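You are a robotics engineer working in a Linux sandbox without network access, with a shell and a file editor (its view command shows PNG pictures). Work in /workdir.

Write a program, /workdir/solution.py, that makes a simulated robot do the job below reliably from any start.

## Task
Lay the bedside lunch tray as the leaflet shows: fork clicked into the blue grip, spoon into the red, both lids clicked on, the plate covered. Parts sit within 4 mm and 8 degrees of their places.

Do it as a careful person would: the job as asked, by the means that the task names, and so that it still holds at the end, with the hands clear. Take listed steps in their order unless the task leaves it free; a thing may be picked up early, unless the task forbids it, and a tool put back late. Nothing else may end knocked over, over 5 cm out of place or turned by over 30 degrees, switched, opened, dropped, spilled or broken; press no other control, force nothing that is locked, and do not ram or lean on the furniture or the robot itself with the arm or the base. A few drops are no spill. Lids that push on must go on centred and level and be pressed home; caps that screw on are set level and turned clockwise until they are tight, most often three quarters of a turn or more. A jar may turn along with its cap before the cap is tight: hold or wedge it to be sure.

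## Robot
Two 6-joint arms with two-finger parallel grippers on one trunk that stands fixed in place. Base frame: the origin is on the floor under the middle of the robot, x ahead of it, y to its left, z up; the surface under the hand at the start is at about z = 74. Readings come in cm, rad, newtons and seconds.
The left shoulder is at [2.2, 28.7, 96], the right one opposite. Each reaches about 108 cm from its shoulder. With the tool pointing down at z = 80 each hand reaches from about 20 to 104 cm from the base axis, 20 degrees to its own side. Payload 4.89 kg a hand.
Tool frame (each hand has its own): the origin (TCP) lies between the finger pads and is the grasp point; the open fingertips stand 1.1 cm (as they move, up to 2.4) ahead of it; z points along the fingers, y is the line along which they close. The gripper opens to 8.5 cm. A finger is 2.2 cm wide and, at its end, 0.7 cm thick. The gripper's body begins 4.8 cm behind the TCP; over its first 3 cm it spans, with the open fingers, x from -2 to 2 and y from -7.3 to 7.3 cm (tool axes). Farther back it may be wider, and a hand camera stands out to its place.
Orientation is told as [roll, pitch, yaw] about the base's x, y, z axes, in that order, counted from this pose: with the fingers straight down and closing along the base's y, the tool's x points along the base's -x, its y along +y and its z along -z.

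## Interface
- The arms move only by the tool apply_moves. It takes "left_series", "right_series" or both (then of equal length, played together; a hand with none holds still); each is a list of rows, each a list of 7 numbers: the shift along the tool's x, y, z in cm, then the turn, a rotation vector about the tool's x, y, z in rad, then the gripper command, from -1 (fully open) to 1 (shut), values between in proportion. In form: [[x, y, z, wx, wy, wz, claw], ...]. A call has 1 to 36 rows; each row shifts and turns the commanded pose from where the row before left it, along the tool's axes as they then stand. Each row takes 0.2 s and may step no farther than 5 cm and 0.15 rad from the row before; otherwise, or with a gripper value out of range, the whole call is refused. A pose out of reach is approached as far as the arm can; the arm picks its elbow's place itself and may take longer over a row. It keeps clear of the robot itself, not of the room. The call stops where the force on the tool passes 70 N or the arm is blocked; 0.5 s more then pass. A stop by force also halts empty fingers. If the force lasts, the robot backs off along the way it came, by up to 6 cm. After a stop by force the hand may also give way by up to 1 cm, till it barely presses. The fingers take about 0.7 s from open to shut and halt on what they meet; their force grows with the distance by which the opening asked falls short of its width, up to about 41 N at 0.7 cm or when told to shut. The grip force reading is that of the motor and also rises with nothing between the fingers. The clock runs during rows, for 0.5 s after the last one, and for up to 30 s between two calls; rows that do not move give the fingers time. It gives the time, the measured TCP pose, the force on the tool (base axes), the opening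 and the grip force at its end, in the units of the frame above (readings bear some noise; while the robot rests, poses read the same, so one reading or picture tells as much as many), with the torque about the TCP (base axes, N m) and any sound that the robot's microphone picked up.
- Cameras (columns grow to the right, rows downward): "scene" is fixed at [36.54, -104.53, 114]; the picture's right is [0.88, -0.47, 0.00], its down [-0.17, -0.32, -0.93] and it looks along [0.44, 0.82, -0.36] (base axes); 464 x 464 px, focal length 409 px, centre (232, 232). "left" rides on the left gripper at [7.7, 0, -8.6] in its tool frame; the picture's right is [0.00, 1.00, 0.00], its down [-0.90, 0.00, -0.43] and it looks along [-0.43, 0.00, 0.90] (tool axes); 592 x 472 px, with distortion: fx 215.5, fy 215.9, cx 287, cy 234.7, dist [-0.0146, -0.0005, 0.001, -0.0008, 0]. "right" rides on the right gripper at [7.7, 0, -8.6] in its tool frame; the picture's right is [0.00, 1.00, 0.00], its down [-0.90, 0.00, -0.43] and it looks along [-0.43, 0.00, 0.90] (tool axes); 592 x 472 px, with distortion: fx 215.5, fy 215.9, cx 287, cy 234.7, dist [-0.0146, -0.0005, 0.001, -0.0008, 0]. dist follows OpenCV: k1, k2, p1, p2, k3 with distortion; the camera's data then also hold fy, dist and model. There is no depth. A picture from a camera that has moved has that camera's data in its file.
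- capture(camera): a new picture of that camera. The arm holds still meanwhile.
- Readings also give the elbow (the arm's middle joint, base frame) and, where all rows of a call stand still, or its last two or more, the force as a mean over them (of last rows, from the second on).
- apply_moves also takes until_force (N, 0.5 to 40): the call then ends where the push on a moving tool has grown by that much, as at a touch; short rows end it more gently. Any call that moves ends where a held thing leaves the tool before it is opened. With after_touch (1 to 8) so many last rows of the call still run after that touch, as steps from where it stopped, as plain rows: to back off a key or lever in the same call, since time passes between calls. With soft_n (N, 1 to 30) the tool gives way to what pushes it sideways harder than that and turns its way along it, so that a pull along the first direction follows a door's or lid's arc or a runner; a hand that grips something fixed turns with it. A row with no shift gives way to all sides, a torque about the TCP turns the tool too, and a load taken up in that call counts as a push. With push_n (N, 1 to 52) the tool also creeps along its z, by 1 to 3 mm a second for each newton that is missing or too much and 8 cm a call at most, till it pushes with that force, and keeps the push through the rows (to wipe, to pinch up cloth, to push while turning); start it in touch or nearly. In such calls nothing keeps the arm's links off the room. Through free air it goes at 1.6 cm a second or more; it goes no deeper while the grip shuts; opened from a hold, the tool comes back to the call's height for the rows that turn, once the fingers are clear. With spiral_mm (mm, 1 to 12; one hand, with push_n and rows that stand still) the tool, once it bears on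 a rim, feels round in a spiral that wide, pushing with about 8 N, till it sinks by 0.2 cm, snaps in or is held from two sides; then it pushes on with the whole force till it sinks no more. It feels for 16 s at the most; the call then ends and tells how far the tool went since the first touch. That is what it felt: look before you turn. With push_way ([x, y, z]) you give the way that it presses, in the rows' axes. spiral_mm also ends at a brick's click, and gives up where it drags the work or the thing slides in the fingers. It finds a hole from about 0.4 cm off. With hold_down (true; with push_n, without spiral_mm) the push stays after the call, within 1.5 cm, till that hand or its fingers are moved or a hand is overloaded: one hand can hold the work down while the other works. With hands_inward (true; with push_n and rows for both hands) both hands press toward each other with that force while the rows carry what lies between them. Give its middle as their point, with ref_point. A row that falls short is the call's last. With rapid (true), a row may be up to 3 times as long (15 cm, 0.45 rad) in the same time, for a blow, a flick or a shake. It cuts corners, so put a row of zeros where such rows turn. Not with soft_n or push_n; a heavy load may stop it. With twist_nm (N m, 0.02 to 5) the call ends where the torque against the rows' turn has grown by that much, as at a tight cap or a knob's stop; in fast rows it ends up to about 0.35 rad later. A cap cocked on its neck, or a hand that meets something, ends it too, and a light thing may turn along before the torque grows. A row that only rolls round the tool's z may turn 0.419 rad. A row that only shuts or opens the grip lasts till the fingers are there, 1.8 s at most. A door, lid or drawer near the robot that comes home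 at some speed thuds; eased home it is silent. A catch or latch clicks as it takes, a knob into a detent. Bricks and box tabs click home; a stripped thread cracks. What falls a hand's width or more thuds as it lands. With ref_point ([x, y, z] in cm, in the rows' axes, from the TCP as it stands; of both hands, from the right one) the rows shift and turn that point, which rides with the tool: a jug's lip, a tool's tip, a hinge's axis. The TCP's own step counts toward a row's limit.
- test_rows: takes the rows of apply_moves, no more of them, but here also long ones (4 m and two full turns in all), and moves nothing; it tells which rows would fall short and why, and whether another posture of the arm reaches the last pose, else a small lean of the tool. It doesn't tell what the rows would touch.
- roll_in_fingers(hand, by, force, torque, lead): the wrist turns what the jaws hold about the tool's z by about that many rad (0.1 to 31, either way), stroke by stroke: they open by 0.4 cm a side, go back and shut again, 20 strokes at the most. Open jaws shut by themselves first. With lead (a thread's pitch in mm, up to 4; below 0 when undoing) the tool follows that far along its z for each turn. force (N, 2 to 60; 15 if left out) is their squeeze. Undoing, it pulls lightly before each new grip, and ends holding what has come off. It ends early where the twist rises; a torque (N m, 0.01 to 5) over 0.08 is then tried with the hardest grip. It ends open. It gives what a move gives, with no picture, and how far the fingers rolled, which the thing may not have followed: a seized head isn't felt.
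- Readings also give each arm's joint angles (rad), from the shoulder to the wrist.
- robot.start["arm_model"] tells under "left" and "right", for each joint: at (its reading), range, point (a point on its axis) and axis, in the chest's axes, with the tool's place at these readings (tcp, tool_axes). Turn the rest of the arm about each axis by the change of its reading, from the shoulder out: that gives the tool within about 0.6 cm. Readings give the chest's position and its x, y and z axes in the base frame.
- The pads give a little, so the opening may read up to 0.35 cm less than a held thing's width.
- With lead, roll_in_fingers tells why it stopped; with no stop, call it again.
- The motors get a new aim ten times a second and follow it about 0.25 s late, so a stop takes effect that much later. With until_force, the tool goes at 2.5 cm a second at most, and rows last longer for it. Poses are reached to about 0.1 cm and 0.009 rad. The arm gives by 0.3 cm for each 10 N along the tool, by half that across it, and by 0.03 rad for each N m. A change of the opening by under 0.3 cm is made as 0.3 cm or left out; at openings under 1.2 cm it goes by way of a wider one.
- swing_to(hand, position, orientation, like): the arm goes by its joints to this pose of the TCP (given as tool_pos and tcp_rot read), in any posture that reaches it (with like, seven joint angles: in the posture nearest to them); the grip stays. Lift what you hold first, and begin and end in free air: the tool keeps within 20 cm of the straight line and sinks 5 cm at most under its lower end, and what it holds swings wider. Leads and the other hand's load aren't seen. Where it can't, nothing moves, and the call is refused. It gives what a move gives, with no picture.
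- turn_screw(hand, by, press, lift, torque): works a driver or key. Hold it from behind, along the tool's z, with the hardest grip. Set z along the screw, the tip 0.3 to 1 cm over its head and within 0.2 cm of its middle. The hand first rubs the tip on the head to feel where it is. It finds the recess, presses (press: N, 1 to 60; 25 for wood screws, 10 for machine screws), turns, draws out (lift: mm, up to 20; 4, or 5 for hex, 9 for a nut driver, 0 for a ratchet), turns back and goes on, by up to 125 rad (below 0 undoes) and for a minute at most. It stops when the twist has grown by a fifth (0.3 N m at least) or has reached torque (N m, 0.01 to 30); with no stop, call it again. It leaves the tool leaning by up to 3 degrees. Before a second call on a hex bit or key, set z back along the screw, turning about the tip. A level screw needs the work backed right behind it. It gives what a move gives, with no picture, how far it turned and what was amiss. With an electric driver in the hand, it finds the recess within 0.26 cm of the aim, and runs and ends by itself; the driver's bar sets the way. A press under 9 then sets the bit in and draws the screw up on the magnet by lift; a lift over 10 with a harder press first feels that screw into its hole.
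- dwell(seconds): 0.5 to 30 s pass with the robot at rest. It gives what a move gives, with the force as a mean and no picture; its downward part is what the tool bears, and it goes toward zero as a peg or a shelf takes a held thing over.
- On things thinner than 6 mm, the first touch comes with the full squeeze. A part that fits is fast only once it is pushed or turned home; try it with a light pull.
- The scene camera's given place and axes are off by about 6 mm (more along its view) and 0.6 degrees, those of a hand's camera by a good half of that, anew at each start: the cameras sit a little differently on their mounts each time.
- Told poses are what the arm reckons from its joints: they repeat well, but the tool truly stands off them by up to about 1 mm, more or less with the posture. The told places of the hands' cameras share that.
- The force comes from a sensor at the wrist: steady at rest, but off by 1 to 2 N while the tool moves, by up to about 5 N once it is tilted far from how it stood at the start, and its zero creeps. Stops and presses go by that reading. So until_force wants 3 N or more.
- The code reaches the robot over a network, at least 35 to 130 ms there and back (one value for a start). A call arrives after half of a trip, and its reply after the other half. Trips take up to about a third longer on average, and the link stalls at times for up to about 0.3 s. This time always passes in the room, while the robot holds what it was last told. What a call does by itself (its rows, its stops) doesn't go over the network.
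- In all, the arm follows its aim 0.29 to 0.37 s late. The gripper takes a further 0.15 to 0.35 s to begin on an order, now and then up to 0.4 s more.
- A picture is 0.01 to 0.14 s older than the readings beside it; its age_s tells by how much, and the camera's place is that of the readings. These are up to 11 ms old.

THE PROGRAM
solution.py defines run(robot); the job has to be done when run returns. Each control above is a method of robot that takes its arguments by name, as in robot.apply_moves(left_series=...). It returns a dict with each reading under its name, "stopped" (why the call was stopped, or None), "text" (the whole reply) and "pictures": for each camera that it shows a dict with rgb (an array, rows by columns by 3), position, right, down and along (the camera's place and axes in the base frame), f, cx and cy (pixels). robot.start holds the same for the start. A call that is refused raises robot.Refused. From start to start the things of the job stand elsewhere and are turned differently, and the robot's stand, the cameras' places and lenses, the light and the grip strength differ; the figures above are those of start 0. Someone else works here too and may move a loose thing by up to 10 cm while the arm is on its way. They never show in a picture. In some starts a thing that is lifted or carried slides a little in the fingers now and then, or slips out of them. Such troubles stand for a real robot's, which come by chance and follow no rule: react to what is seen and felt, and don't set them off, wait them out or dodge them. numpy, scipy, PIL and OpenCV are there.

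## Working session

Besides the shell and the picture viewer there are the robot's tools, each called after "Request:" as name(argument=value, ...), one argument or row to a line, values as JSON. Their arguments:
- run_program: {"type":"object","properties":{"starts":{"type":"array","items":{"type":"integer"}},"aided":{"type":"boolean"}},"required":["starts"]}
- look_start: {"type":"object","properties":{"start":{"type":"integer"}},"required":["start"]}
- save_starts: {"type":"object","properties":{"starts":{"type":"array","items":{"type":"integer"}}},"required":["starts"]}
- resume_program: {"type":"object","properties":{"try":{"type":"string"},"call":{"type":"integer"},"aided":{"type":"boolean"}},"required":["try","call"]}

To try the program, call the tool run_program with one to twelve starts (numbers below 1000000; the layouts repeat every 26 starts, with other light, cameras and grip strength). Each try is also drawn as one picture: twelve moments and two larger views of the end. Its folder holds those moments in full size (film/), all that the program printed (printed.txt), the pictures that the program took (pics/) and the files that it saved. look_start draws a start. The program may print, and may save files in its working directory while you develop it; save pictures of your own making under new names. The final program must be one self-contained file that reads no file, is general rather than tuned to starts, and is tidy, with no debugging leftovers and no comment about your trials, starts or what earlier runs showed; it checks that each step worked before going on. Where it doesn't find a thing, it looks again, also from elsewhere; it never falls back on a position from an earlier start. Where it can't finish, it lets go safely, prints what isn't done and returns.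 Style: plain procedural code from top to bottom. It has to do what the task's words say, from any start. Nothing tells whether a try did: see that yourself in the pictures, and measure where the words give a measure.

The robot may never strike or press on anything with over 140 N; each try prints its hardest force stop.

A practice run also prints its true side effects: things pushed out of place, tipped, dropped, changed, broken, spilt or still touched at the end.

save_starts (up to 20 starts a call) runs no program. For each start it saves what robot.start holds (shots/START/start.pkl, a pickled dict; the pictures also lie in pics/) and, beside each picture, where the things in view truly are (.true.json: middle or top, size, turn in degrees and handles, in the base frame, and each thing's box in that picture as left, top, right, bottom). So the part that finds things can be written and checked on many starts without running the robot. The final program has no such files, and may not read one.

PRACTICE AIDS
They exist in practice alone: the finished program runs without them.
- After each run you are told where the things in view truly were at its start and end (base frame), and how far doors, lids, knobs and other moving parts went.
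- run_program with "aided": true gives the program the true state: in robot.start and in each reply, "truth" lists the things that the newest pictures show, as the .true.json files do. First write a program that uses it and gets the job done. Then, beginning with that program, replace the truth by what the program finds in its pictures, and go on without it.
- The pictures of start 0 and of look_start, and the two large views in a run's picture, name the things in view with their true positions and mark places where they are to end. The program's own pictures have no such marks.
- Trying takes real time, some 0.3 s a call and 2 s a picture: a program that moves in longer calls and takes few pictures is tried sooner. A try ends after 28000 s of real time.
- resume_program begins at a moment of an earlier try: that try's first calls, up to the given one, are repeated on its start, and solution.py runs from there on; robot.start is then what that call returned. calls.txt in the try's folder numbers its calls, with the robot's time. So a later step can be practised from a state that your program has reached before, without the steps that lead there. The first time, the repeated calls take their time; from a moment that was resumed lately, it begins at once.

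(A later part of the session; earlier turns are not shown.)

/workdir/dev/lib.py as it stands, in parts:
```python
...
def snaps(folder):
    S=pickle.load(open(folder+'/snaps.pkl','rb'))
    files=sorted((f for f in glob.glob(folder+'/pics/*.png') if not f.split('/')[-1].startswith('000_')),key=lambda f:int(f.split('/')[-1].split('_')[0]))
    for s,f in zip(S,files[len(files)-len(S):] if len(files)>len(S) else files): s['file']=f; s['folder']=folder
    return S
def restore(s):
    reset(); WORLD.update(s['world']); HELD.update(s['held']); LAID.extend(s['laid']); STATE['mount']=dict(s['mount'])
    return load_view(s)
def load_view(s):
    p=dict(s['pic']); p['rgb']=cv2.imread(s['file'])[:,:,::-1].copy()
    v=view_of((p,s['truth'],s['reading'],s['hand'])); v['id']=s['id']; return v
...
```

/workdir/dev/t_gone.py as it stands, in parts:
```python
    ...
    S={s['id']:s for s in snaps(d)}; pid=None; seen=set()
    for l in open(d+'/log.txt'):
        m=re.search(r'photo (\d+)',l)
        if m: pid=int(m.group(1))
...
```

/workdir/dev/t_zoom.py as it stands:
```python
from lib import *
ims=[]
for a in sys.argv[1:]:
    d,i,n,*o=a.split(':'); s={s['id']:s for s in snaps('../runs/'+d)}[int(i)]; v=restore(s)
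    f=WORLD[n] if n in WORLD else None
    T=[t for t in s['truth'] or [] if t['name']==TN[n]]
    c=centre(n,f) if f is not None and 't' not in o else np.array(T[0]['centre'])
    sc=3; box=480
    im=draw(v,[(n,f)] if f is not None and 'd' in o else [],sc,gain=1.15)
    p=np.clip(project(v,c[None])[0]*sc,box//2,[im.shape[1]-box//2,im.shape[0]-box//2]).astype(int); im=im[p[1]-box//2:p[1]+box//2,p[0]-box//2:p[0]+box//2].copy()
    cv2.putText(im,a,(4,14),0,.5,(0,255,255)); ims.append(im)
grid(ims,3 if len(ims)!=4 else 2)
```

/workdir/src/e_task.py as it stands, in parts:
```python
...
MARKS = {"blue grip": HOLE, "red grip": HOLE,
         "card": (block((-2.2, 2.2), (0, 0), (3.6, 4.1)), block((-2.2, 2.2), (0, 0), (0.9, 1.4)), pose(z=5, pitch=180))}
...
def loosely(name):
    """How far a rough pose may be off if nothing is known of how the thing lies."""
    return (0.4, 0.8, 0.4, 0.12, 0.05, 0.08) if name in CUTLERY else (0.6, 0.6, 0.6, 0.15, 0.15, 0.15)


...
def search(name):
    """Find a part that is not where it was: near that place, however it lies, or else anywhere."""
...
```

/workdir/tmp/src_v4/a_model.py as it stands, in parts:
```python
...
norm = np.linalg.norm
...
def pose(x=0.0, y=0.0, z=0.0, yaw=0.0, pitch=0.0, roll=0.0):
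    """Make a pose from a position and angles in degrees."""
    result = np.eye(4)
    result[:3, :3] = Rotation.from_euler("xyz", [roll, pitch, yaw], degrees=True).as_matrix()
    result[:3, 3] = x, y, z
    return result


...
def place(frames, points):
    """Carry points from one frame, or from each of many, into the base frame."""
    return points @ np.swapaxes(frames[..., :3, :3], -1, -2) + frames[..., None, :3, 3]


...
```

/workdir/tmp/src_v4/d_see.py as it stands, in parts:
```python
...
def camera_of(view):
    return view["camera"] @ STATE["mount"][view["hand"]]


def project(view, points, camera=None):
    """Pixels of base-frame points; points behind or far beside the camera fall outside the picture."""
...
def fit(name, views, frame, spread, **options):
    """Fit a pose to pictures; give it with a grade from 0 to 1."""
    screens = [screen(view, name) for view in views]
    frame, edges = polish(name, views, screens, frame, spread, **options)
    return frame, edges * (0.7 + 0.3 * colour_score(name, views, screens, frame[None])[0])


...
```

View /workdir/tmp/a.png

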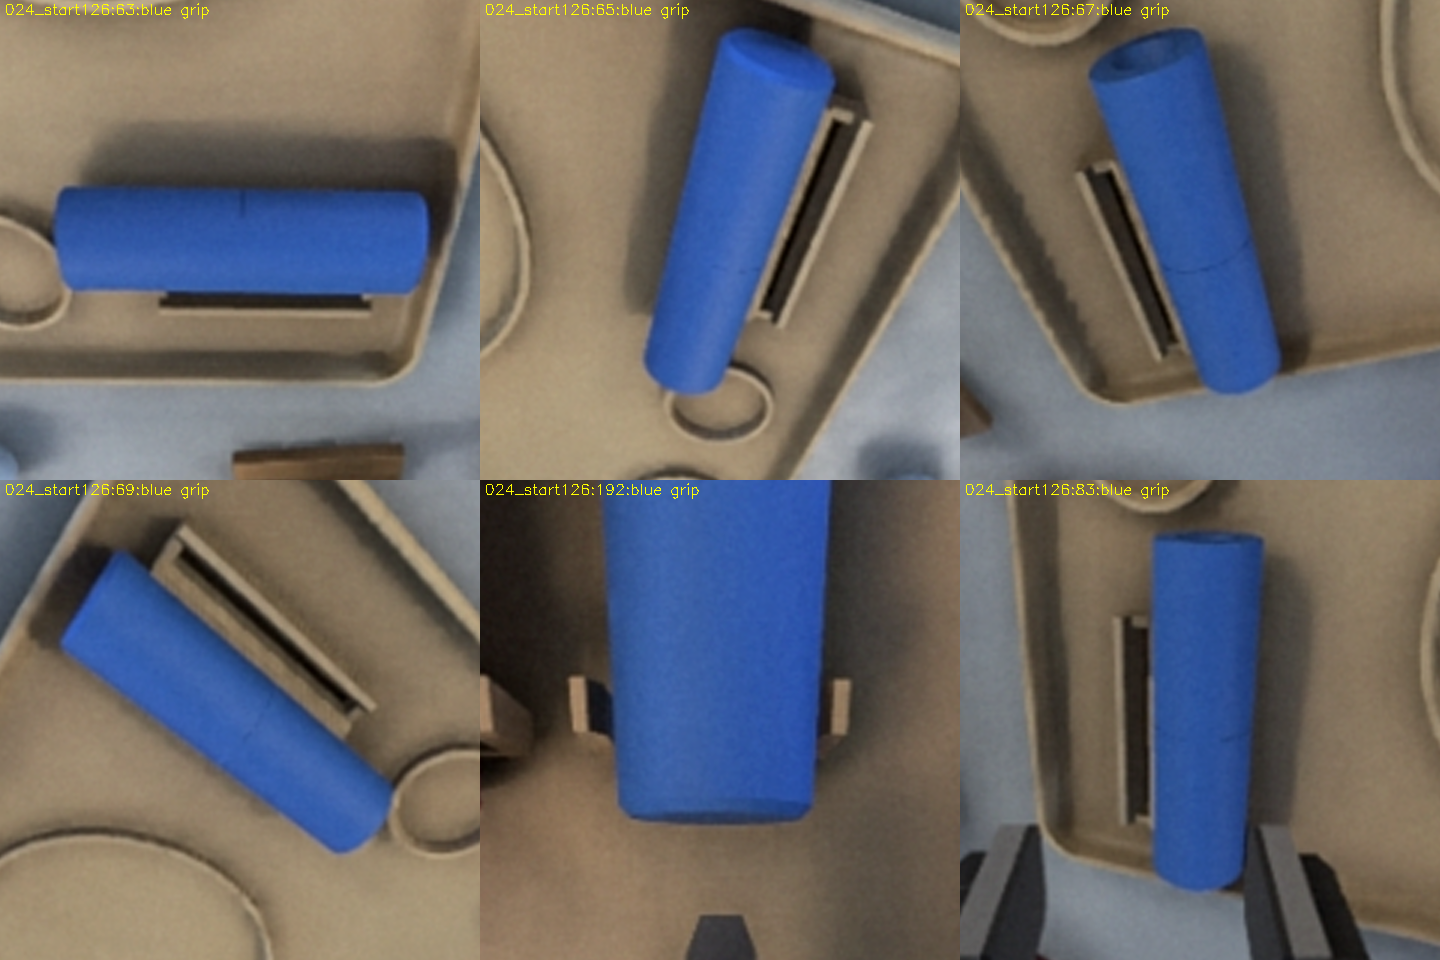

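```bash
cd /workdir; grep -B6 "= right_way_round" runs/02[0-4]_*/log.txt | grep -E "right_way|photo" | sed -e 's/runs\///' -e 's/\/log.txt//' | cut -c1-130 | awk '/right_way/{print prev " || " $0} /photo/{prev=$4}' | cut -c1-150; ls runs | cut -c1-3 | uniq -c | tail -12; du -sh runs; df -h /workdir | tail -1
```

```text
96 || 021_start0: 233.5      = right_way_round (red grip) -> <67.40 29.54 75.39|54 -0 90>  
left || 021_start0:2830.6      = right_way_round (card) -> <83.83 1.03 76.30|-91 0 106>  
left || 021_start0:2956.6      = right_way_round (card) -> <83.83 1.04 76.28|-91 0 106>  
69 || 021_start10: 174.3      = right_way_round (blue grip) -> <86.10 14.87 75.43|66 1 90>  
162 || 021_start10: 358.6      = right_way_round (red grip) -> <68.55 14.19 80.97|21 -1 -139>  
206 || 021_start10: 457.4      = right_way_round (red grip) -> <66.25 16.64 80.46|6 -3 -132>  
276 || 021_start10: 611.5      = right_way_round (red grip) -> <66.82 16.38 79.54|27 -23 -137>  
346 || 021_start10: 764.1      = right_way_round (red grip) -> <66.39 16.38 80.60|15 -10 -132>  
66 || 021_start2: 167.8      = right_way_round (blue grip) -> <66.09 40.39 78.00|52 19 84>  
right || 021_start2:2273.1      = right_way_round (card) -> <76.42 -4.50 75.10|-32 7 85>  
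right || 021_start2:2412.2      = right_way_round (card) -> <76.43 -4.52 75.11|-32 8 86>  
right || 021_start2:2505.1      = right_way_round (card) -> <76.44 -4.50 75.09|-32 7 85>  
right || 021_start2:2640.9      = right_way_round (card) -> <76.45 -4.52 75.11|-32 8 86>  
right || 021_start2:2729.9      = right_way_round (card) -> <76.42 -4.52 75.11|-32 7 85>  
right || 021_start2:2863.1      = right_way_round (card) -> <76.44 -4.52 75.12|-32 8 85>  
right || 021_start2:2949.7      = right_way_round (card) -> <76.44 -4.52 75.11|-32 8 85>  
88 || 021_start5: 213.3      = right_way_round (red grip) -> <67.24 -0.42 76.05|-12 22 -90>  
69 || 021_start6: 166.7      = right_way_round (blue grip) -> <66.00 45.04 75.22|177 -22 -64>  
137 || 021_start6: 310.3      = right_way_round (red grip) -> <79.67 24.03 75.40|36 -24 90>  
453 || 021_start6: 887.1      = right_way_round (card) -> <96.24 2.98 74.08|-87 1 85>  
480 || 021_start6: 946.3      = right_way_round (card) -> <96.22 2.98 74.10|-87 1 85>  
left || 021_start6:1004.3      = right_way_round (card) -> <96.24 2.96 74.08|-87 1 85>  
left || 021_start6:1061.8      = right_way_round (card) -> <96.23 2.98 74.08|-87 1 85>  
left || 021_start6:1119.6      = right_way_round (card) -> <96.22 2.98 74.09|-87 1 85>  
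left || 021_start6:1177.4      = right_way_round (card) -> <96.22 2.99 74.09|-87 1 85>  
left || 021_start6:1235.3      = right_way_round (card) -> <96.24 2.97 74.08|-87 1 85>  
278 || 022_start118: 558.5      = right_way_round (card) -> <57.22 -10.14 76.03|-83 -0 88>  
left || 022_start121:1299.8      = right_way_round (card) -> <74.29 15.89 74.89|-86 3 90>  
left || 022_start121:1385.2      = right_way_round (card) -> <74.13 16.41 74.90|-86 2 90>  
left || 022_start121:1472.4      = right_way_round (card) -> <74.14 16.31 74.89|-85 3 91>  
left || 022_start121:1563.4      = right_way_round (card) -> <74.17 25.95 74.18|172 -2 91>  
left || 022_start121:1652.8      = right_way_round (card) -> <74.16 25.94 74.14|172 -2 90>  
left || 022_start121:1741.6      = right_way_round (card) -> <74.16 25.94 74.15|172 -2 90>  
left || 022_start121:2674.1        = right_way_round (card) -> <74.18 25.95 74.19|172 -2 90>  
69 || 024_start126: 182.3      = right_way_round (blue grip) -> <78.53 14.19 76.17|-0 -31 -90>  
132 || 024_start126: 319.5      = right_way_round (red grip) -> <60.75 9.21 76.90|150 -4 94>  
96 || 024_start128: 222.6      = right_way_round (red grip) -> <68.51 19.46 75.23|-176 16 -67>  
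135 || 024_start129: 337.6      = right_way_round (red grip) -> <66.11 -2.15 76.14|-3 -28 -86>  
right || 024_start129:2214.6      = right_way_round (card) -> <91.41 -2.23 75.21|87 0 102>  
left || 024_start129:2367.6      = right_way_round (card) -> <78.45 4.51 76.88|90 1 112>  
left || 024_start129:2463.3      = right_way_round (card) -> <78.52 4.15 77.07|90 1 117>  
left || 024_start129:2552.7      = right_way_round (card) -> <90.98 11.27 74.31|-12 2 90>  
71 || 024_start130: 193.4      = right_way_round (blue grip) -> <80.48 13.15 75.33|111 12 90>  
145 || 024_start130: 345.4      = right_way_round (red grip) -> <68.29 19.78 77.63|-21 -7 97>  
172 || 024_start130: 440.1      = right_way_round (red grip) -> <68.27 19.79 77.64|-24 -28 98>  
198 || 024_start130: 531.3      = right_way_round (red grip) -> <68.28 19.78 77.66|-18 18 97>  
224 || 024_start130: 622.1      = right_way_round (red grip) -> <68.29 19.79 77.62|-24 -28 98>  
250 || 024_start130: 713.3      = right_way_round (red grip) -> <68.27 19.79 77.66|-26 -40 99>  
276 || 024_start130: 805.9      = right_way_round (red grip) -> <68.28 19.79 77.64|-31 -59 103>  
302 || 024_start130: 895.1      = right_way_round (red grip) -> <68.27 19.79 77.64|-22 -19 97>  
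left || 024_start130:1422.8        = right_way_round (red grip) -> <68.00 -5.69 77.60|161 -24 84>  
      1 013
      1 014
      1 015
      1 016
      1 017
      1 018
     12 019
      3 020
      6 021
     12 022
      8 023
      8 024
4.4G	runs
/dev/vda        252G  5.9G   76G   8% /
```

```bash
cd /workdir/dev; cat > t_ends.py <<'E'
from lib import *
import re
cases=[]
for d in sorted(glob.glob('../runs/02[1-4]_*')):
    L=open(d+'/log.txt').read().split('\n'); ph=[]
    for l in L:
        m=re.search(r'photo (\d+)',l)
        if m: ph.append(int(m.group(1)))
        m=re.search(r'right_way_round \((.* grip)\) -> <(.*)\|(.*)>',l)
        if m: cases.append((d,m.group(1),ph[-4:],[float(x) for x in m.group(2).split()],[float(x) for x in m.group(3).split()]))
cases=[c for i,c in enumerate(cases) if not (i and c[:2]==cases[i-1][:2] and norm(np.subtract(c[3],cases[i-1][3]))<1)]
pickle.dump(cases,open('../tmp/ends.pkl','wb'))
rows=[]
for d,n,ids,p,e in cases:
    S={s['id']:s for s in snaps(d)}; restore(S[ids[-1]]); V=[load_view(S[i]) for i in ids]
    f=pose(*p,*e); f,g=fit(n,V,f,loosely(n)); row=[]
    for way in (f,f@MARKS[n][2]):
        best_=sorted(V,key=lambda v:-(camera_of(v)[:3,3]-place(way,np.array([[0,0,10.]]))[0])@way[:3,2]/norm(camera_of(v)[:3,3]-place(way,np.array([[0,0,10.]]))[0]))[:2]
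        for v in best_:
            s=camera_of(v)[:3,3]-place(way,np.array([[0,0,10.]]))[0]; fac=s@way[:3,2]/norm(s)
            u=np.linspace(-1.6,1.6,96); G=np.stack([*np.meshgrid(u,u),np.full((96,96),10.)],-1)
            px=project(v,place(way,G.reshape(-1,3))).reshape(96,96,2).astype(np.float32)
            im=cv2.remap(v['rgb'][:,:,::-1].copy(),px,None,cv2.INTER_LINEAR); im=np.clip(im*1.3,0,255).astype(np.uint8)
            if fac<0.05: im[:]=0
            cv2.putText(im,'%.2f'%fac,(0,10),0,.35,(0,255,255)); row.append(im)
    t=np.zeros((96,90,3),np.uint8); cv2.putText(t,d[8:].replace('start',''),(0,30),0,.45,(255,255,255)); cv2.putText(t,'%d %.2f'%(len(rows),g),(0,60),0,.45,(255,255,255)); rows.append(np.hstack([t]+row))
while len(rows)%2: rows.append(0*rows[0])
cv2.imwrite('../tmp/a.png',cv2.resize(np.vstack([np.hstack(rows[i:i+2]) for i in range(0,len(rows),2)]),None,fx=1.3,fy=1.3))
E
python t_ends.py
```

```text
(no output)
```

View /workdir/tmp/a.png

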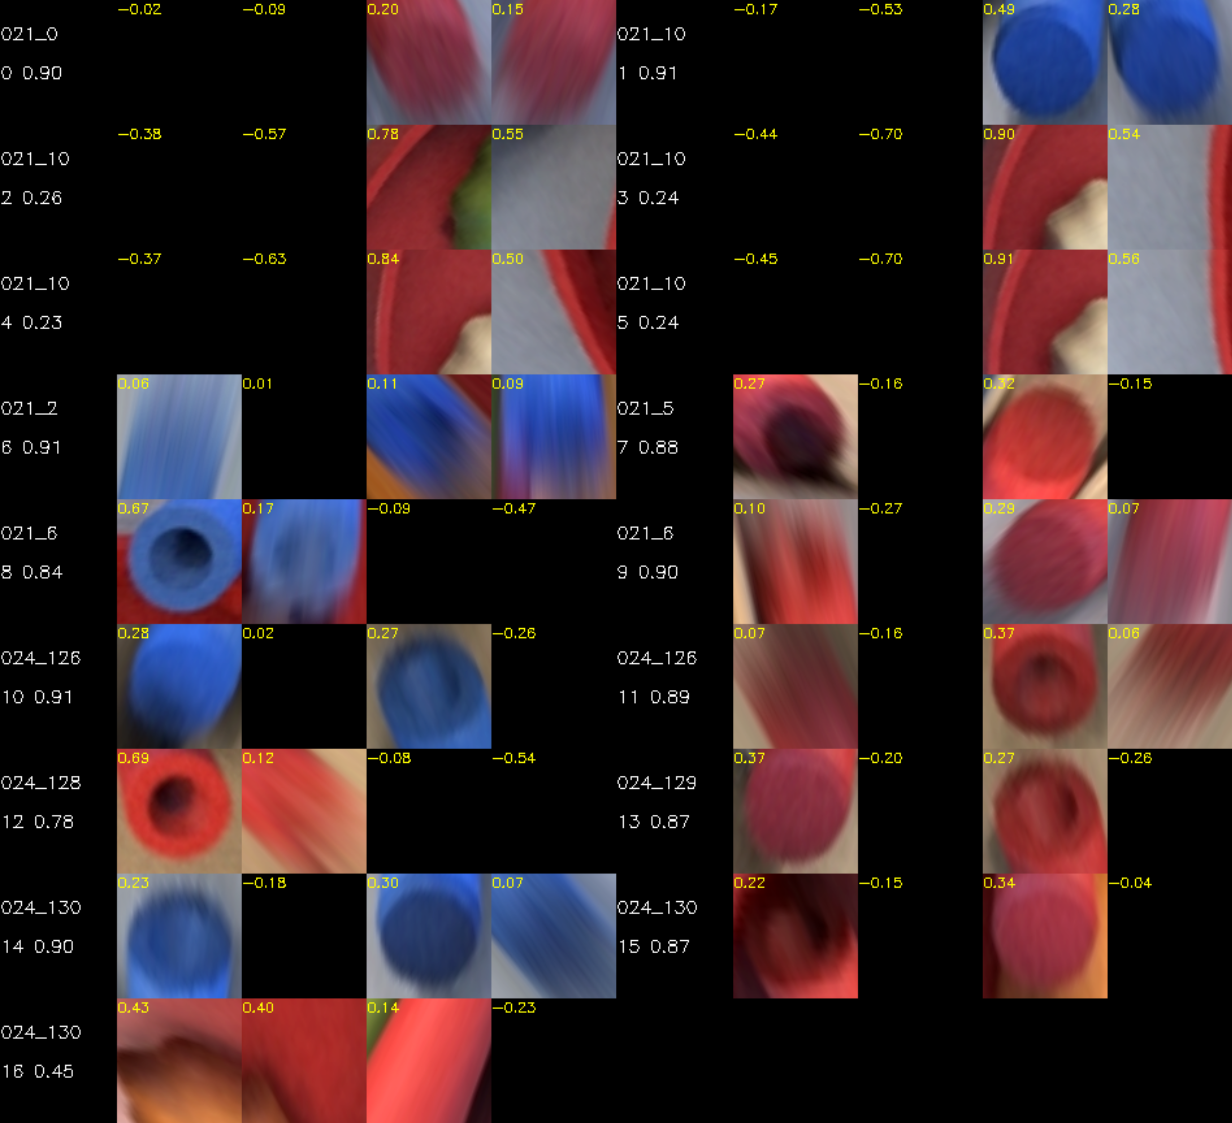

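```bash
cd /workdir; f(){ awk -v a=$2 -v b=$3 '{t=$1+0; if(t>=a&&t<=b)print}' runs/024_start$1/log.txt | grep -E "photo|= search|= plan|PRINT|= recheck" | awk '/photo/{p=$3; next} {print p, $0}' | cut -c1-160; echo; }; f 127 225 322 | head -8; f 127 802 897 | head -8; f 127 1486 1830| head -24; f 130 302 378 | head -5; f 131 1186 1280; f 128 427 680 | head -30
```

```text
  225.6  PRINT 226 s: the fork fell from the fingers
115  288.8    = search  -> None ERR fork [-0.11  0.12  0.04] tilt 90/90 yaw -140/40.0 25s
125  321.4    = plan (fork) -> None  
125  321.4  PRINT 321 s: no hand can take the fork

  802.4  PRINT 802 s: the spoon fell from the fingers
312  866.0    = search  -> None ERR spoon [-0.12  0.01 -0.38] tilt 94/91 yaw -161/-160.0 26s
321  896.6    = plan (spoon) -> None  
321  896.6  PRINT 897 s: no hand can take the spoon

556 1593.2  PRINT 1593 s: the cup is not found
583 1666.0    = search  -> None ERR cup [ 0.02 -0.24 -0.31] tilt 41/83 yaw 41/-5.0 65s
592 1697.4    = plan (cup) -> (right, <0.02 -0.61 4.27|180 20 180>, 0.30, <78.44 13.27 74.70|74 0 0>)  
592 1697.4      = plan (cup) -> (right, <0.02 -0.61 4.27|180 20 180>, 0.30, <78.44 13.27 74.70|74 0 0>)  
598 1707.2      = recheck (cup) -> 0.47 ERR cup [-0.04 -0.36 -0.31] tilt 41/83 yaw 50/-5.0 
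602 1711.3      = recheck (cup) -> 1.79 ERR cup [-0.12 -0.25 -0.31] tilt 41/83 yaw 74/-5.0 
602 1711.3      = plan (cup) -> (right, <0.23 -0.41 3.70|120 -20 180>, 0.28, <78.44 13.27 74.70|-36 0 0>)  
604 1715.0      = recheck (cup) -> 0.28 ERR cup [ 0.03 -0.03 -0.31] tilt 41/83 yaw 74/-5.0 
607 1717.7      = recheck (cup) -> 0.25 ERR cup [ 0.08  0.06 -0.31] tilt 41/83 yaw 77/-5.0 
607 1717.7      = plan (cup) -> (right, <0.26 -0.59 3.91|110 -20 180>, 0.30, <78.44 13.27 74.70|-26 0 0>)  
609 1719.9      = recheck (cup) -> 1.72 ERR cup [ 0.04  0.51 -0.31] tilt 41/83 yaw 95/-5.0 
609 1719.9      = plan (cup) -> (right, <0.10 -0.72 4.09|60 -20 180>, 0.30, <78.44 13.27 74.70|24 0 0>)  
611 1722.9      = recheck (cup) -> 0.26 ERR cup [ 0.11  0.32 -0.31] tilt 41/83 yaw 96/-5.0 
615 1726.8      = recheck (cup) -> 0.30 ERR cup [ 0.09  0.34 -0.31] tilt 41/83 yaw 100/-5.0 
615 1726.8      = plan (cup) -> (right, <0.05 -0.63 3.98|60 -20 180>, 0.30, <78.44 13.27 74.70|24 0 0>)  
617 1728.8      = recheck (cup) -> 0.39 ERR cup [ 0.05  0.37 -0.31] tilt 41/83 yaw 105/-5.0 
619 1730.3      = recheck (cup) -> 0.17 ERR cup [ 0.09  0.31 -0.31] tilt 41/83 yaw 104/-5.0 
619 1743.5  PRINT 1744 s: the cup could not be grasped
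643 1769.6    = search  -> None ERR cup [-0.07  0.08 -0.06] tilt 84/83 yaw -25/-22.0 5s
652 1800.8    = plan (cup) -> (right, <-0.59 2.27 3.26|-40 -60 180>, 0.30, <78.43 13.27 74.70|14 0 0>)  
652 1800.8      = plan (cup) -> (right, <-0.59 2.27 3.26|-40 -60 180>, 0.30, <78.43 13.27 74.70|14 0 0>)  
658 1811.8      = recheck (cup) -> 0.06 ERR cup [-0.09  0.04 -0.06] tilt 84/83 yaw -25/-22.0 
662 1815.7      = recheck (cup) -> 0.03 ERR cup [-0.07  0.05 -0.06] tilt 84/83 yaw -25/-22.0 
662 1824.7  PRINT 1825 s: the cup could not be grasped
  302.6  PRINT 303 s: the red grip fell from the fingers
145  345.4    = search  -> None ERR red grip [ 0.   -0.19  0.02] tilt 97/97 yaw -21/-18.0 8s
155  377.7    = plan (red grip) -> None  
155  377.7      = plan (red grip) -> None  
155  377.7      = plan (red grip) -> None  
 1186.6  PRINT 1187 s: the spout lid fell from the fingers
644 1278.4  PRINT 1278 s: the spout lid is not found

  427.6  PRINT 428 s: the spoon fell from the fingers
233  464.7    = search  -> None ERR spoon [-0.    0.05 -0.21] tilt 93/90 yaw -114/-114.0 7s
241  489.6    = plan (spoon) -> (left, <0.03 -0.36 2.60|-90 10 -180>, 0.30, <65.67 -12.40 76.48|-89 0 0>)  
241  489.6      = plan (spoon) -> (left, <0.03 -0.36 2.60|-90 10 -180>, 0.30, <65.67 -12.40 76.48|-89 0 0>)  
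247  498.8      = recheck (spoon) -> 0.11 ERR spoon [ 0.02  0.16 -0.22] tilt 93/90 yaw -114/-114.0 
249  500.1      = recheck (spoon) -> 0.01 ERR spoon [ 0.02  0.16 -0.22] tilt 93/90 yaw -114/-114.0 
253  507.2    = recheck_load (left) -> v253 ERR spoon [ 0.06  0.09 -0.26] tilt 92/90 yaw -114/-114.0 
253  510.2  PRINT 510 s: no room to hold the tray
277  561.3    = search  -> None ERR spoon [ 0.04 -0.02 -0.2 ] tilt 93/90 yaw -113/-113.0 6s
285  586.4    = plan (spoon) -> (right, <0.01 0.29 2.65|-90 -10 180>, 0.30, <65.67 -12.41 76.48|-89 0 0>)  
285  586.4      = plan (spoon) -> (right, <0.01 0.29 2.65|-90 -10 180>, 0.30, <65.67 -12.41 76.48|-89 0 0>)  
291  594.8      = recheck (spoon) -> 0.03 ERR spoon [ 0.05 -0.04 -0.2 ] tilt 93/90 yaw -113/-113.0 
293  596.1      = recheck (spoon) -> 0.01 ERR spoon [ 0.05 -0.03 -0.2 ] tilt 93/90 yaw -113/-113.0 
297  603.0    = recheck_load (right) -> v297 ERR spoon [ 0.09  0.02 -0.21] tilt 93/90 yaw -114/-114.0 
304  616.6      = recheck_load (right) -> v304 ERR spoon [ 0.1   0.05 -0.28] tilt 90/87 yaw -89/-89.0 
304  616.6      = recheck (red grip) -> 0.02 ERR red grip [ 0.18 -0.03  0.  ] tilt 90/90 yaw -89/-89.0 
323  640.3    = recheck (red grip) -> 0.17 ERR red grip [ 0.13 -0.04  0.  ] tilt 90/90 yaw -89/-89.0 
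333  671.3    = plan (pot) -> (right, <-0.02 -0.01 4.06|-140 20 -180>, 0.00, <76.62 -6.86 74.70|-9 0 0>)  
333  671.3      = plan (pot) -> (right, <-0.02 -0.01 4.06|-140 20 -180>, 0.00, <76.62 -6.86 74.70|-9 0 0>)  
339  680.0      = recheck (pot) -> 0.12 ERR pot [ 0.07 -0.03  0.01] tilt 0/0 yaw -0/88.0 
```

```bash
cd /workdir; awk '/> lay \(card/{p=1} /> lay \(plate/{p=0} p' runs/024_start132/log.txt | grep -vE "= (find)" | cut -c1-170 | tail -50; grep -E "\(card\)" runs/024_start132/log.txt | tail -12 | cut -c1-150
```

```text
1423.3    .721 l 12  [73.71  7.57 92.12] F [0.1 0.6 0.6] w 8.51 g 0.1   
1426.6    photo 722 left look_at:
1426.6    .723 l 23  [73.68 -0.46 92.12] F [-0.1 -0.4  0.5] w 8.51 g 0.0   
1432.1    photo 724 left look_at:
1432.1    .725 l 33  [76.68  5.14 92.44] F [0.1 0.9 1.8] w 8.51 g 0.1   
1439.6    photo 726 left look_at:
1439.6    = fit (tray) -> (<74.76 3.54 74.00|91 0 0>, 0.64)  
1439.6    = fit (blue grip) -> (<87.71 5.63 76.60|1 -90 0>, 0.87)  
1439.6    = fit (blue grip) -> (<87.71 5.62 76.53|-68 -89 69>, 0.83)  
1439.6    = fit (red grip) -> (<87.63 10.36 76.60|-89 -10 90>, 0.80)  
1439.6    = fit (red grip) -> (<87.64 10.35 76.51|-89 -10 89>, 0.79)  
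1439.6    = fit (fork) -> (<76.27 5.42 76.48|91 0 0>, 0.70)  
1439.6    = fit (fork) -> (<76.28 5.43 76.56|91 -1 -1>, 0.72)  
1439.6    = fit (spoon) -> (<76.22 10.23 76.48|90 0 0>, 0.68)  
1439.6    = fit (spoon) -> (<76.25 10.22 76.51|90 1 0>, 0.70)  
1439.6    = fit (pot) -> (<64.82 4.60 74.70|-9 0 0>, 0.76)  
1439.6    = fit (pot) -> (<64.80 4.60 74.73|-2 0 0>, 0.69)  
1439.6    = misplaced (pot) -> 0.27  
1439.6    = fit (cup) -> (<64.99 -2.67 74.70|41 0 0>, 0.82)  
1439.6    = fit (cup) -> (<64.97 -2.68 74.73|39 1 0>, 0.82)  
1439.6    = misplaced (cup) -> 0.32  
1439.6    = fit (cover) -> (<78.92 -6.79 77.10|1 0 0>, 0.68)  
1439.6    = fit (cover) -> (<78.92 -6.78 77.14|11 0 0>, 0.67)  
1439.6    = misplaced (cover) -> 0.27  
1439.6    = fit (bowl lid) -> (<82.38 18.22 78.70|1 0 0>, 0.72)  
1439.6    = fit (bowl lid) -> (<82.36 18.22 78.73|4 0 -0>, 0.73)  
1439.6    = fit (holder) -> (<66.77 15.96 74.70|91 0 0>, 0.54)  
1439.6    = fit (holder) -> (<66.76 15.97 74.80|91 -0 0>, 0.53)  
1439.6    = fit (card) -> (<65.04 -10.85 74.70|-87 0 0>, 0.56)  
1439.6    = fit (card) -> (<65.27 -10.74 74.80|-86 2 3>, 0.57)  
1439.6    = misplaced (card) -> 0.58  
1439.6    = fit (spout lid) -> (<66.76 15.94 83.30|91 0 0>, 0.57)  
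1439.6    = fit (spout lid) -> (<66.77 15.93 83.39|89 0 -1>, 0.65)  
1439.6  = inspect  -> None ERR tray [ 0.06  0.04 -0.05] tilt 0/0 yaw 91/91.0 
1439.6  .727 l 22  [ 46.04  50.06 103.09] F [0.2 0.4 1.5] w 8.51 g 0.0   
1446.5  = misplaced (blue grip) -> 0.19  
1446.5  = misplaced (red grip) -> 0.12  
1446.5  = misplaced (fork) -> 0.36  
1446.5  = misplaced (spoon) -> 0.42  
1446.5  = misplaced (pot) -> 0.27  
1446.5  = misplaced (cup) -> 0.32  
1446.5  = misplaced (card) -> 0.58  
1446.5  = misplaced (plate) -> 0.17  
1446.5  = misplaced (cover) -> 0.27  
1446.5  = misplaced (bowl) -> 0.19  
1446.5  = misplaced (bowl lid) -> 0.33  
1446.5  = misplaced (holder) -> 0.11  
1446.5  = misplaced (beaker) -> 0.05  
1446.5  = misplaced (spout lid) -> 0.25  
1446.5  PRINT the tray is laid
1341.3        = fit (card) -> (<64.69 -11.34 77.10|-89 0 0>, 0.81)  
1341.3        = fit (card) -> (<64.70 -11.34 77.10|-89 0 0>, 0.81)  
1341.3        = fit (card) -> (<64.70 -11.34 77.08|-89 0 -0>, 0.81)  
1350.6      = fit (card) -> (<64.99 -10.88 74.70|-90 0 0>, 0.49)  
1350.6      = find (card) -> (<65.19 -10.88 74.70|-84 0 0>, 0.68)  
1350.6    = recheck (card) -> 0.56 ERR card [ 0.29  0.32 -0.5 ] tilt 0/9 yaw -84/-89.0 
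1350.6    = misplaced (card) -> 0.78  
1358.7        = fit (card) -> (<65.00 -10.87 74.70|-87 0 0>, 0.72)  
1439.6    = fit (card) -> (<65.04 -10.85 74.70|-87 0 0>, 0.56)  
1439.6    = fit (card) -> (<65.27 -10.74 74.80|-86 2 3>, 0.57)  
1439.6    = misplaced (card) -> 0.58  
1446.5  = misplaced (card) -> 0.58  
```

```bash
cd /workdir; awk '{t=$1+0; if(t>=1285&&t<=1360)print}' runs/024_start132/log.txt | grep -vE "= (find|fit)" | cut -c1-170; grep -nE "> lay \(card|\(card\) ->.*ERR|ERR card" runs/024_start132/log.txt | cut -c1-150; cd dev;  python t_zoom.py "024_start127:115:fork" "024_start127:312:spoon" "024_start127:643:cup" "024_start130:145:red grip" "024_start131:644:spout lid:t" "024_start128:291:spoon"
```

```text
1285.0      .619 r 12 until=3 [ 65.   -11.24  79.74] F [-0.2 -1.1  3. ] w 6.02 g 18.3  the force on the tool changed by as much as w 
1286.9      .620 r 3  [ 64.88 -11.19  81.17] F [-0.3 -1.1  1.2] w 6.02 g 18.2   
1288.3        photo 621 right recheck_load:
1288.3      = recheck_load (right) -> v621 ERR card [ 0.13  0.1  -0.05] tilt 0/0 yaw -89/-89.0 
1288.3      .622 r 2  [ 64.73 -11.21  80.55] F [-0.2 -0.9  2. ] w 6.02 g 18.3   
1289.6      .623 r 2  [ 64.78 -11.13  80.55] F [-0.2 -1.3  2. ] w 6.02 g 18.1   
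1290.7      .624 r 2  [ 64.83 -11.22  80.46] F [-0.2 -1.   2.2] w 6.02 g 18.7   
1291.8      .625 r 12 until=3 [ 64.87 -11.21  79.72] F [ 0.5 -0.9  1.8] w 6.02 g 18.4  the force on the tool changed by as much as w 
1293.7      .626 r 3  [ 64.68 -11.19  81.3 ] F [-0.3 -1.   1.7] w 6.02 g 17.6   
1295.0        photo 627 right recheck_load:
1295.0      = recheck_load (right) -> v627 ERR card [ 0.13  0.09 -0.02] tilt 0/0 yaw -89/-89.0 
1295.0      .628 r 2  [ 65.09 -11.21  80.51] F [-0.5 -0.8  2.1] w 6.02 g 17.6   
1296.3      .629 r 2  [ 65.07 -11.22  80.5 ] F [-0.3 -1.2  1.8] w 6.02 g 18.3   
1297.5      .630 r 12 until=3 [ 65.05 -11.23  79.79] F [-0.5 -0.7  1.7] w 6.02 g 18.2  the force on the tool changed by as much as w 
1299.2      .631 r 3  [ 65.13 -11.1   81.22] F [-0.4 -0.9  1.5] w 6.02 g 18.3   
1300.5        photo 632 right recheck_load:
1300.5      = recheck_load (right) -> v632 ERR card [0.07 0.07 0.  ] tilt 0/0 yaw -89/-89.0 
1300.5      .633 r 2  [ 64.85 -11.01  80.49] F [-0.1 -1.   2.3] w 6.02 g 18.4   
1301.8      .634 r 2  [ 65.01 -10.97  80.51] F [-0.4 -1.2  2. ] w 6.02 g 18.5   
1303.0      .635 r 2  [ 64.87 -11.    80.53] F [-0.2 -1.   1.8] w 6.02 g 18.2   
1304.1      .636 r 13 until=3 [ 64.92 -10.99  79.73] F [ 0.  -1.2  3.2] w 6.02 g 18.5  the force on the tool changed by as much as w 
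1306.1      .637 r 3  [ 64.86 -10.95  81.18] F [-0.2 -1.   1.4] w 6.02 g 18.2   
1307.4        photo 638 right recheck_load:
1307.4      = recheck_load (right) -> v638 ERR card [ 0.11  0.11 -0.04] tilt 0/0 yaw -89/-89.0 
1307.4      .639 r 2  [ 64.94 -11.38  80.55] F [-0.4 -0.6  2. ] w 6.02 g 17.9   
1308.7      .640 r 13 until=3 [ 64.99 -11.38  79.72] F [-0.4 -0.6  2.7] w 6.02 g 18.8  the force on the tool changed by as much as w 
1310.6      .641 r 3  [ 64.88 -11.37  81.25] F [-0.3 -0.9  1.6] w 6.02 g 18.2   
1311.9        photo 642 right recheck_load:
1311.9      = recheck_load (right) -> v642 ERR card [0.13 0.02 0.03] tilt 0/0 yaw -89/-89.0 
1311.9      .643 r 2  [ 64.64 -11.22  80.49] F [-0.2 -0.9  2. ] w 6.02 g 18.2   
1313.2      .644 r 12 until=3 [ 64.65 -11.21  80.06] F [-0.2 -1.1  2.6] w 6.02 g 18.0  the force on the tool changed by as much as w 
1314.8      .645 r 3  [ 64.64 -11.23  81.26] F [-0.1 -1.1  1.2] w 6.02 g 18.1   
1316.2        photo 646 right recheck_load:
1316.2      = recheck_load (right) -> v646 ERR card [0.1  0.05 0.04] tilt 0/0 yaw -89/-89.0 
1316.2      .647 r 2  [ 65.2  -11.15  80.5 ] F [-0.3 -0.8  2.1] w 6.02 g 18.3   
1317.5      .648 r 2  [ 65.2  -11.13  80.5 ] F [-0.4 -0.7  1.8] w 6.02 g 18.1   
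1318.6      .649 r 2  [ 65.24 -11.29  80.5 ] F [-0.6 -0.8  1.8] w 6.02 g 18.0   
1319.7      .650 r 12 until=3 [ 65.11 -11.23  79.85] F [-1.3 -0.6  2.5] w 6.02 g 18.1  the force on the tool changed by as much as w 
1321.5      .651 r 3  [ 65.28 -11.2   81.19] F [-0.2 -0.7  1.4] w 6.02 g 18.8   
1322.8        photo 652 right recheck_load:
1322.8      = recheck_load (right) -> v652 ERR card [ 0.14  0.07 -0.03] tilt 0/0 yaw -89/-89.0 
1322.8      .653 r 2  [ 64.63 -10.91  80.52] F [-0.1 -0.9  1.9] w 6.02 g 18.1   
1324.1      .654 r 13 until=3 [ 64.62 -10.9   80.06] F [ 0.4 -0.7  2.9] w 6.02 g 18.7  the force on the tool changed by as much as w 
1325.8      .655 r 3  [ 64.66 -10.93  81.2 ] F [-0.2 -1.   1.3] w 6.02 g 18.0   
1327.1        photo 656 right recheck_load:
1327.1      = recheck_load (right) -> v656 ERR card [ 0.11  0.04 -0.02] tilt 0/0 yaw -89/-89.0 
1327.1      .657 r 2  [ 65.17 -11.47  80.53] F [-0.4 -0.5  1.8] w 6.02 g 18.6   
1328.4      .658 r 13 until=3 [ 65.14 -11.45  79.9 ] F [-0.9 -1.   2.5] w 6.02 g 18.2  the force on the tool changed by as much as w 
1330.0      .659 r 3  [ 65.2  -11.37  81.25] F [-0.3 -0.8  1.4] w 6.02 g 17.8   
1331.4        photo 660 right recheck_load:
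1331.4      = recheck_load (right) -> v660 ERR card [0.07 0.01 0.03] tilt 1/0 yaw -89/-89.0 
1331.4      .661 r 2  [ 65.15 -10.94  80.52] F [-0.3 -1.   2. ] w 6.02 g 18.9   
1332.7      .662 r 13 until=3 [ 65.1  -10.96  79.78] F [-0.5 -0.8  2.5] w 6.02 g 18.0  the force on the tool changed by as much as w 
1334.5      .663 r 3  [ 65.25 -10.92  81.25] F [-0.3 -1.   1.3] w 6.02 g 17.9   
1335.8        photo 664 right recheck_load:
1335.8      = recheck_load (right) -> v664 ERR card [0.1  0.06 0.03] tilt 0/0 yaw -89/-89.0 
1335.8      .665 r 2  [ 64.66 -11.5   80.55] F [ 0.  -0.7  2.2] w 6.02 g 18.9   
1337.3      .666 r 2  [ 64.67 -11.48  80.55] F [-0.1 -1.   2.2] w 6.02 g 17.6   
1338.4      .667 r 13 until=3 [ 64.68 -11.4   80.03] F [-0.2 -0.8  3. ] w 6.02 g 18.5  the force on the tool changed by as much as w 
1340.0      .668 r 3  [ 64.64 -11.44  81.22] F [-0.1 -0.9  1.5] w 6.02 g 18.6   
1341.3        photo 669 right recheck_load:
1341.3      = recheck_load (right) -> v669 ERR card [0.09 0.05 0.  ] tilt 0/0 yaw -89/-89.0 
1341.3      .670 r 2  [ 64.9  -11.22  80.48] F [-0.3 -1.   2.5] w 6.02 g 18.3   
1342.6      .671 r 12 until=3 [ 64.93 -11.22  79.71] F [ 0.1 -0.8  2.9] w 6.02 g 18.4  the force on the tool changed by as much as w 
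1344.5      .672 r 2  [ 64.9  -11.22  79.71] F [-0.2 -0.9  2.5] w 6.78 g 0.0   
1346.0      .673 r 5  [ 64.9  -11.23  83.5 ] F [-0.1 -1.   1.5] w 6.78 g 0.1   
1347.8      .674 r 2  [ 64.89 -11.23  83.5 ] F [-0.1 -1.3  1.7] w 7.62 g 0.1   
1349.3      .675 r 3  [ 64.88 -11.23  87.19] F [-0.2 -0.8  1.8] w 7.62 g 0.0   
1350.6    photo 676 right carry:card
1350.6    = recheck (card) -> 0.56 ERR card [ 0.29  0.32 -0.5 ] tilt 0/9 yaw -84/-89.0 
1350.6    = misplaced (card) -> 0.78  
1350.6  > lay (spout lid, 0)
1350.6    .677 r 13  [ 45.95 -49.99 103.  ] F [-0.1 -0.6  2. ] w 7.62 g 0.1   
1354.3    = misplaced (spout lid) -> 87.39  
1354.3    = plan (spout lid) -> (right, <-0.00 0.00 2.21|150 0 180>, 0.00, <66.74 15.94 83.50|91 0 0>)  
1354.3    > take (spout lid, f)
1354.3      = plan (spout lid) -> (right, <-0.00 0.00 2.21|150 0 180>, 0.00, <66.74 15.94 83.50|91 0 0>)  
1354.3      .678 r 14  [ 68.88  -3.75 105.86] F [-0.3 -1.   2.1] w 7.62 g 0.0   
1358.7      photo 679 right look_at:
1358.7      .680 r 2  [ 68.88  -3.74 105.84] F [-0.3 -0.9  2.2] w 7.62 g 0.1   
503: 462.8  > lay (card, 0)
524: 475.9      = recheck (card) -> 0.09 ERR card [-0.04 -0.02  0.  ] tilt 0/0 yaw -111/-111.0 
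529: 477.4      = recheck (card) -> 0.04 ERR card [-0.07 -0.02  0.  ] tilt 0/0 yaw -111/-111.0 
542: 487.6    = recheck_load (left) -> v239 ERR card [-0.03  0.01  0.03] tilt 2/0 yaw -110/-111.0 
549: 493.6      = recheck_load (left) -> v241 ERR card [-0.08  0.    0.05] tilt 0/2 yaw -89/-90.0 
560: 503.9    = recheck (card) -> 0.06 ERR card [-0.11  0.06  0.  ] tilt 0/0 yaw -89/-89.0 
1262:1135.8  > lay (card, 1)
1284:1178.1    = search  -> None ERR card [0.19 0.04 0.04] tilt 8/8 yaw -90/-89.0 5s
1340:1218.9      = recheck (card) -> 0.05 ERR card [0.17 0.01 0.04] tilt 8/8 yaw -89/-89.0 
1347:1222.6      = recheck (card) -> 0.04 ERR card [0.15 0.03 0.04] tilt 8/8 yaw -89/-89.0 
1381:1264.5      = recheck (card) -> 0.01 ERR card [0.15 0.03 0.04] tilt 8/8 yaw -89/-89.0 
1386:1266.0      = recheck (card) -> 0.04 ERR card [0.17 0.05 0.04] tilt 8/8 yaw -89/-89.0 
1399:1273.0    = recheck_load (right) -> v607 ERR card [0.05 0.11 0.04] tilt 8/7 yaw -89/-89.0 
1406:1274.6      = recheck_load (right) -> v609 ERR card [ 0.11  0.02 -0.04] tilt 0/0 yaw -89/-89.0 
1416:1281.4      = recheck_load (right) -> v615 ERR card [ 0.14  0.06 -0.01] tilt 0/0 yaw -89/-89.0 
1426:1288.3      = recheck_load (right) -> v621 ERR card [ 0.13  0.1  -0.05] tilt 0/0 yaw -89/-89.0 
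1436:1295.0      = recheck_load (right) -> v627 ERR card [ 0.13  0.09 -0.02] tilt 0/0 yaw -89/-89.0 
1445:1300.5      = recheck_load (right) -> v632 ERR card [0.07 0.07 0.  ] tilt 0/0 yaw -89/-89.0 
1455:1307.4      = recheck_load (right) -> v638 ERR card [ 0.11  0.11 -0.04] tilt 0/0 yaw -89/-89.0 
1463:1311.9      = recheck_load (right) -> v642 ERR card [0.13 0.02 0.03] tilt 0/0 yaw -89/-89.0 
1471:1316.2      = recheck_load (right) -> v646 ERR card [0.1  0.05 0.04] tilt 0/0 yaw -89/-89.0 
1481:1322.8      = recheck_load (right) -> v652 ERR card [ 0.14  0.07 -0.03] tilt 0/0 yaw -89/-89.0 
1489:1327.1      = recheck_load (right) -> v656 ERR card [ 0.11  0.04 -0.02] tilt 0/0 yaw -89/-89.0 
1497:1331.4      = recheck_load (right) -> v660 ERR card [0.07 0.01 0.03] tilt 1/0 yaw -89/-89.0 
1505:1335.8      = recheck_load (right) -> v664 ERR card [0.1  0.06 0.03] tilt 0/0 yaw -89/-89.0 
1514:1341.3      = recheck_load (right) -> v669 ERR card [0.09 0.05 0.  ] tilt 0/0 yaw -89/-89.0 
1524:1350.6    = recheck (card) -> 0.56 ERR card [ 0.29  0.32 -0.5 ] tilt 0/9 yaw -84/-89.0 
```

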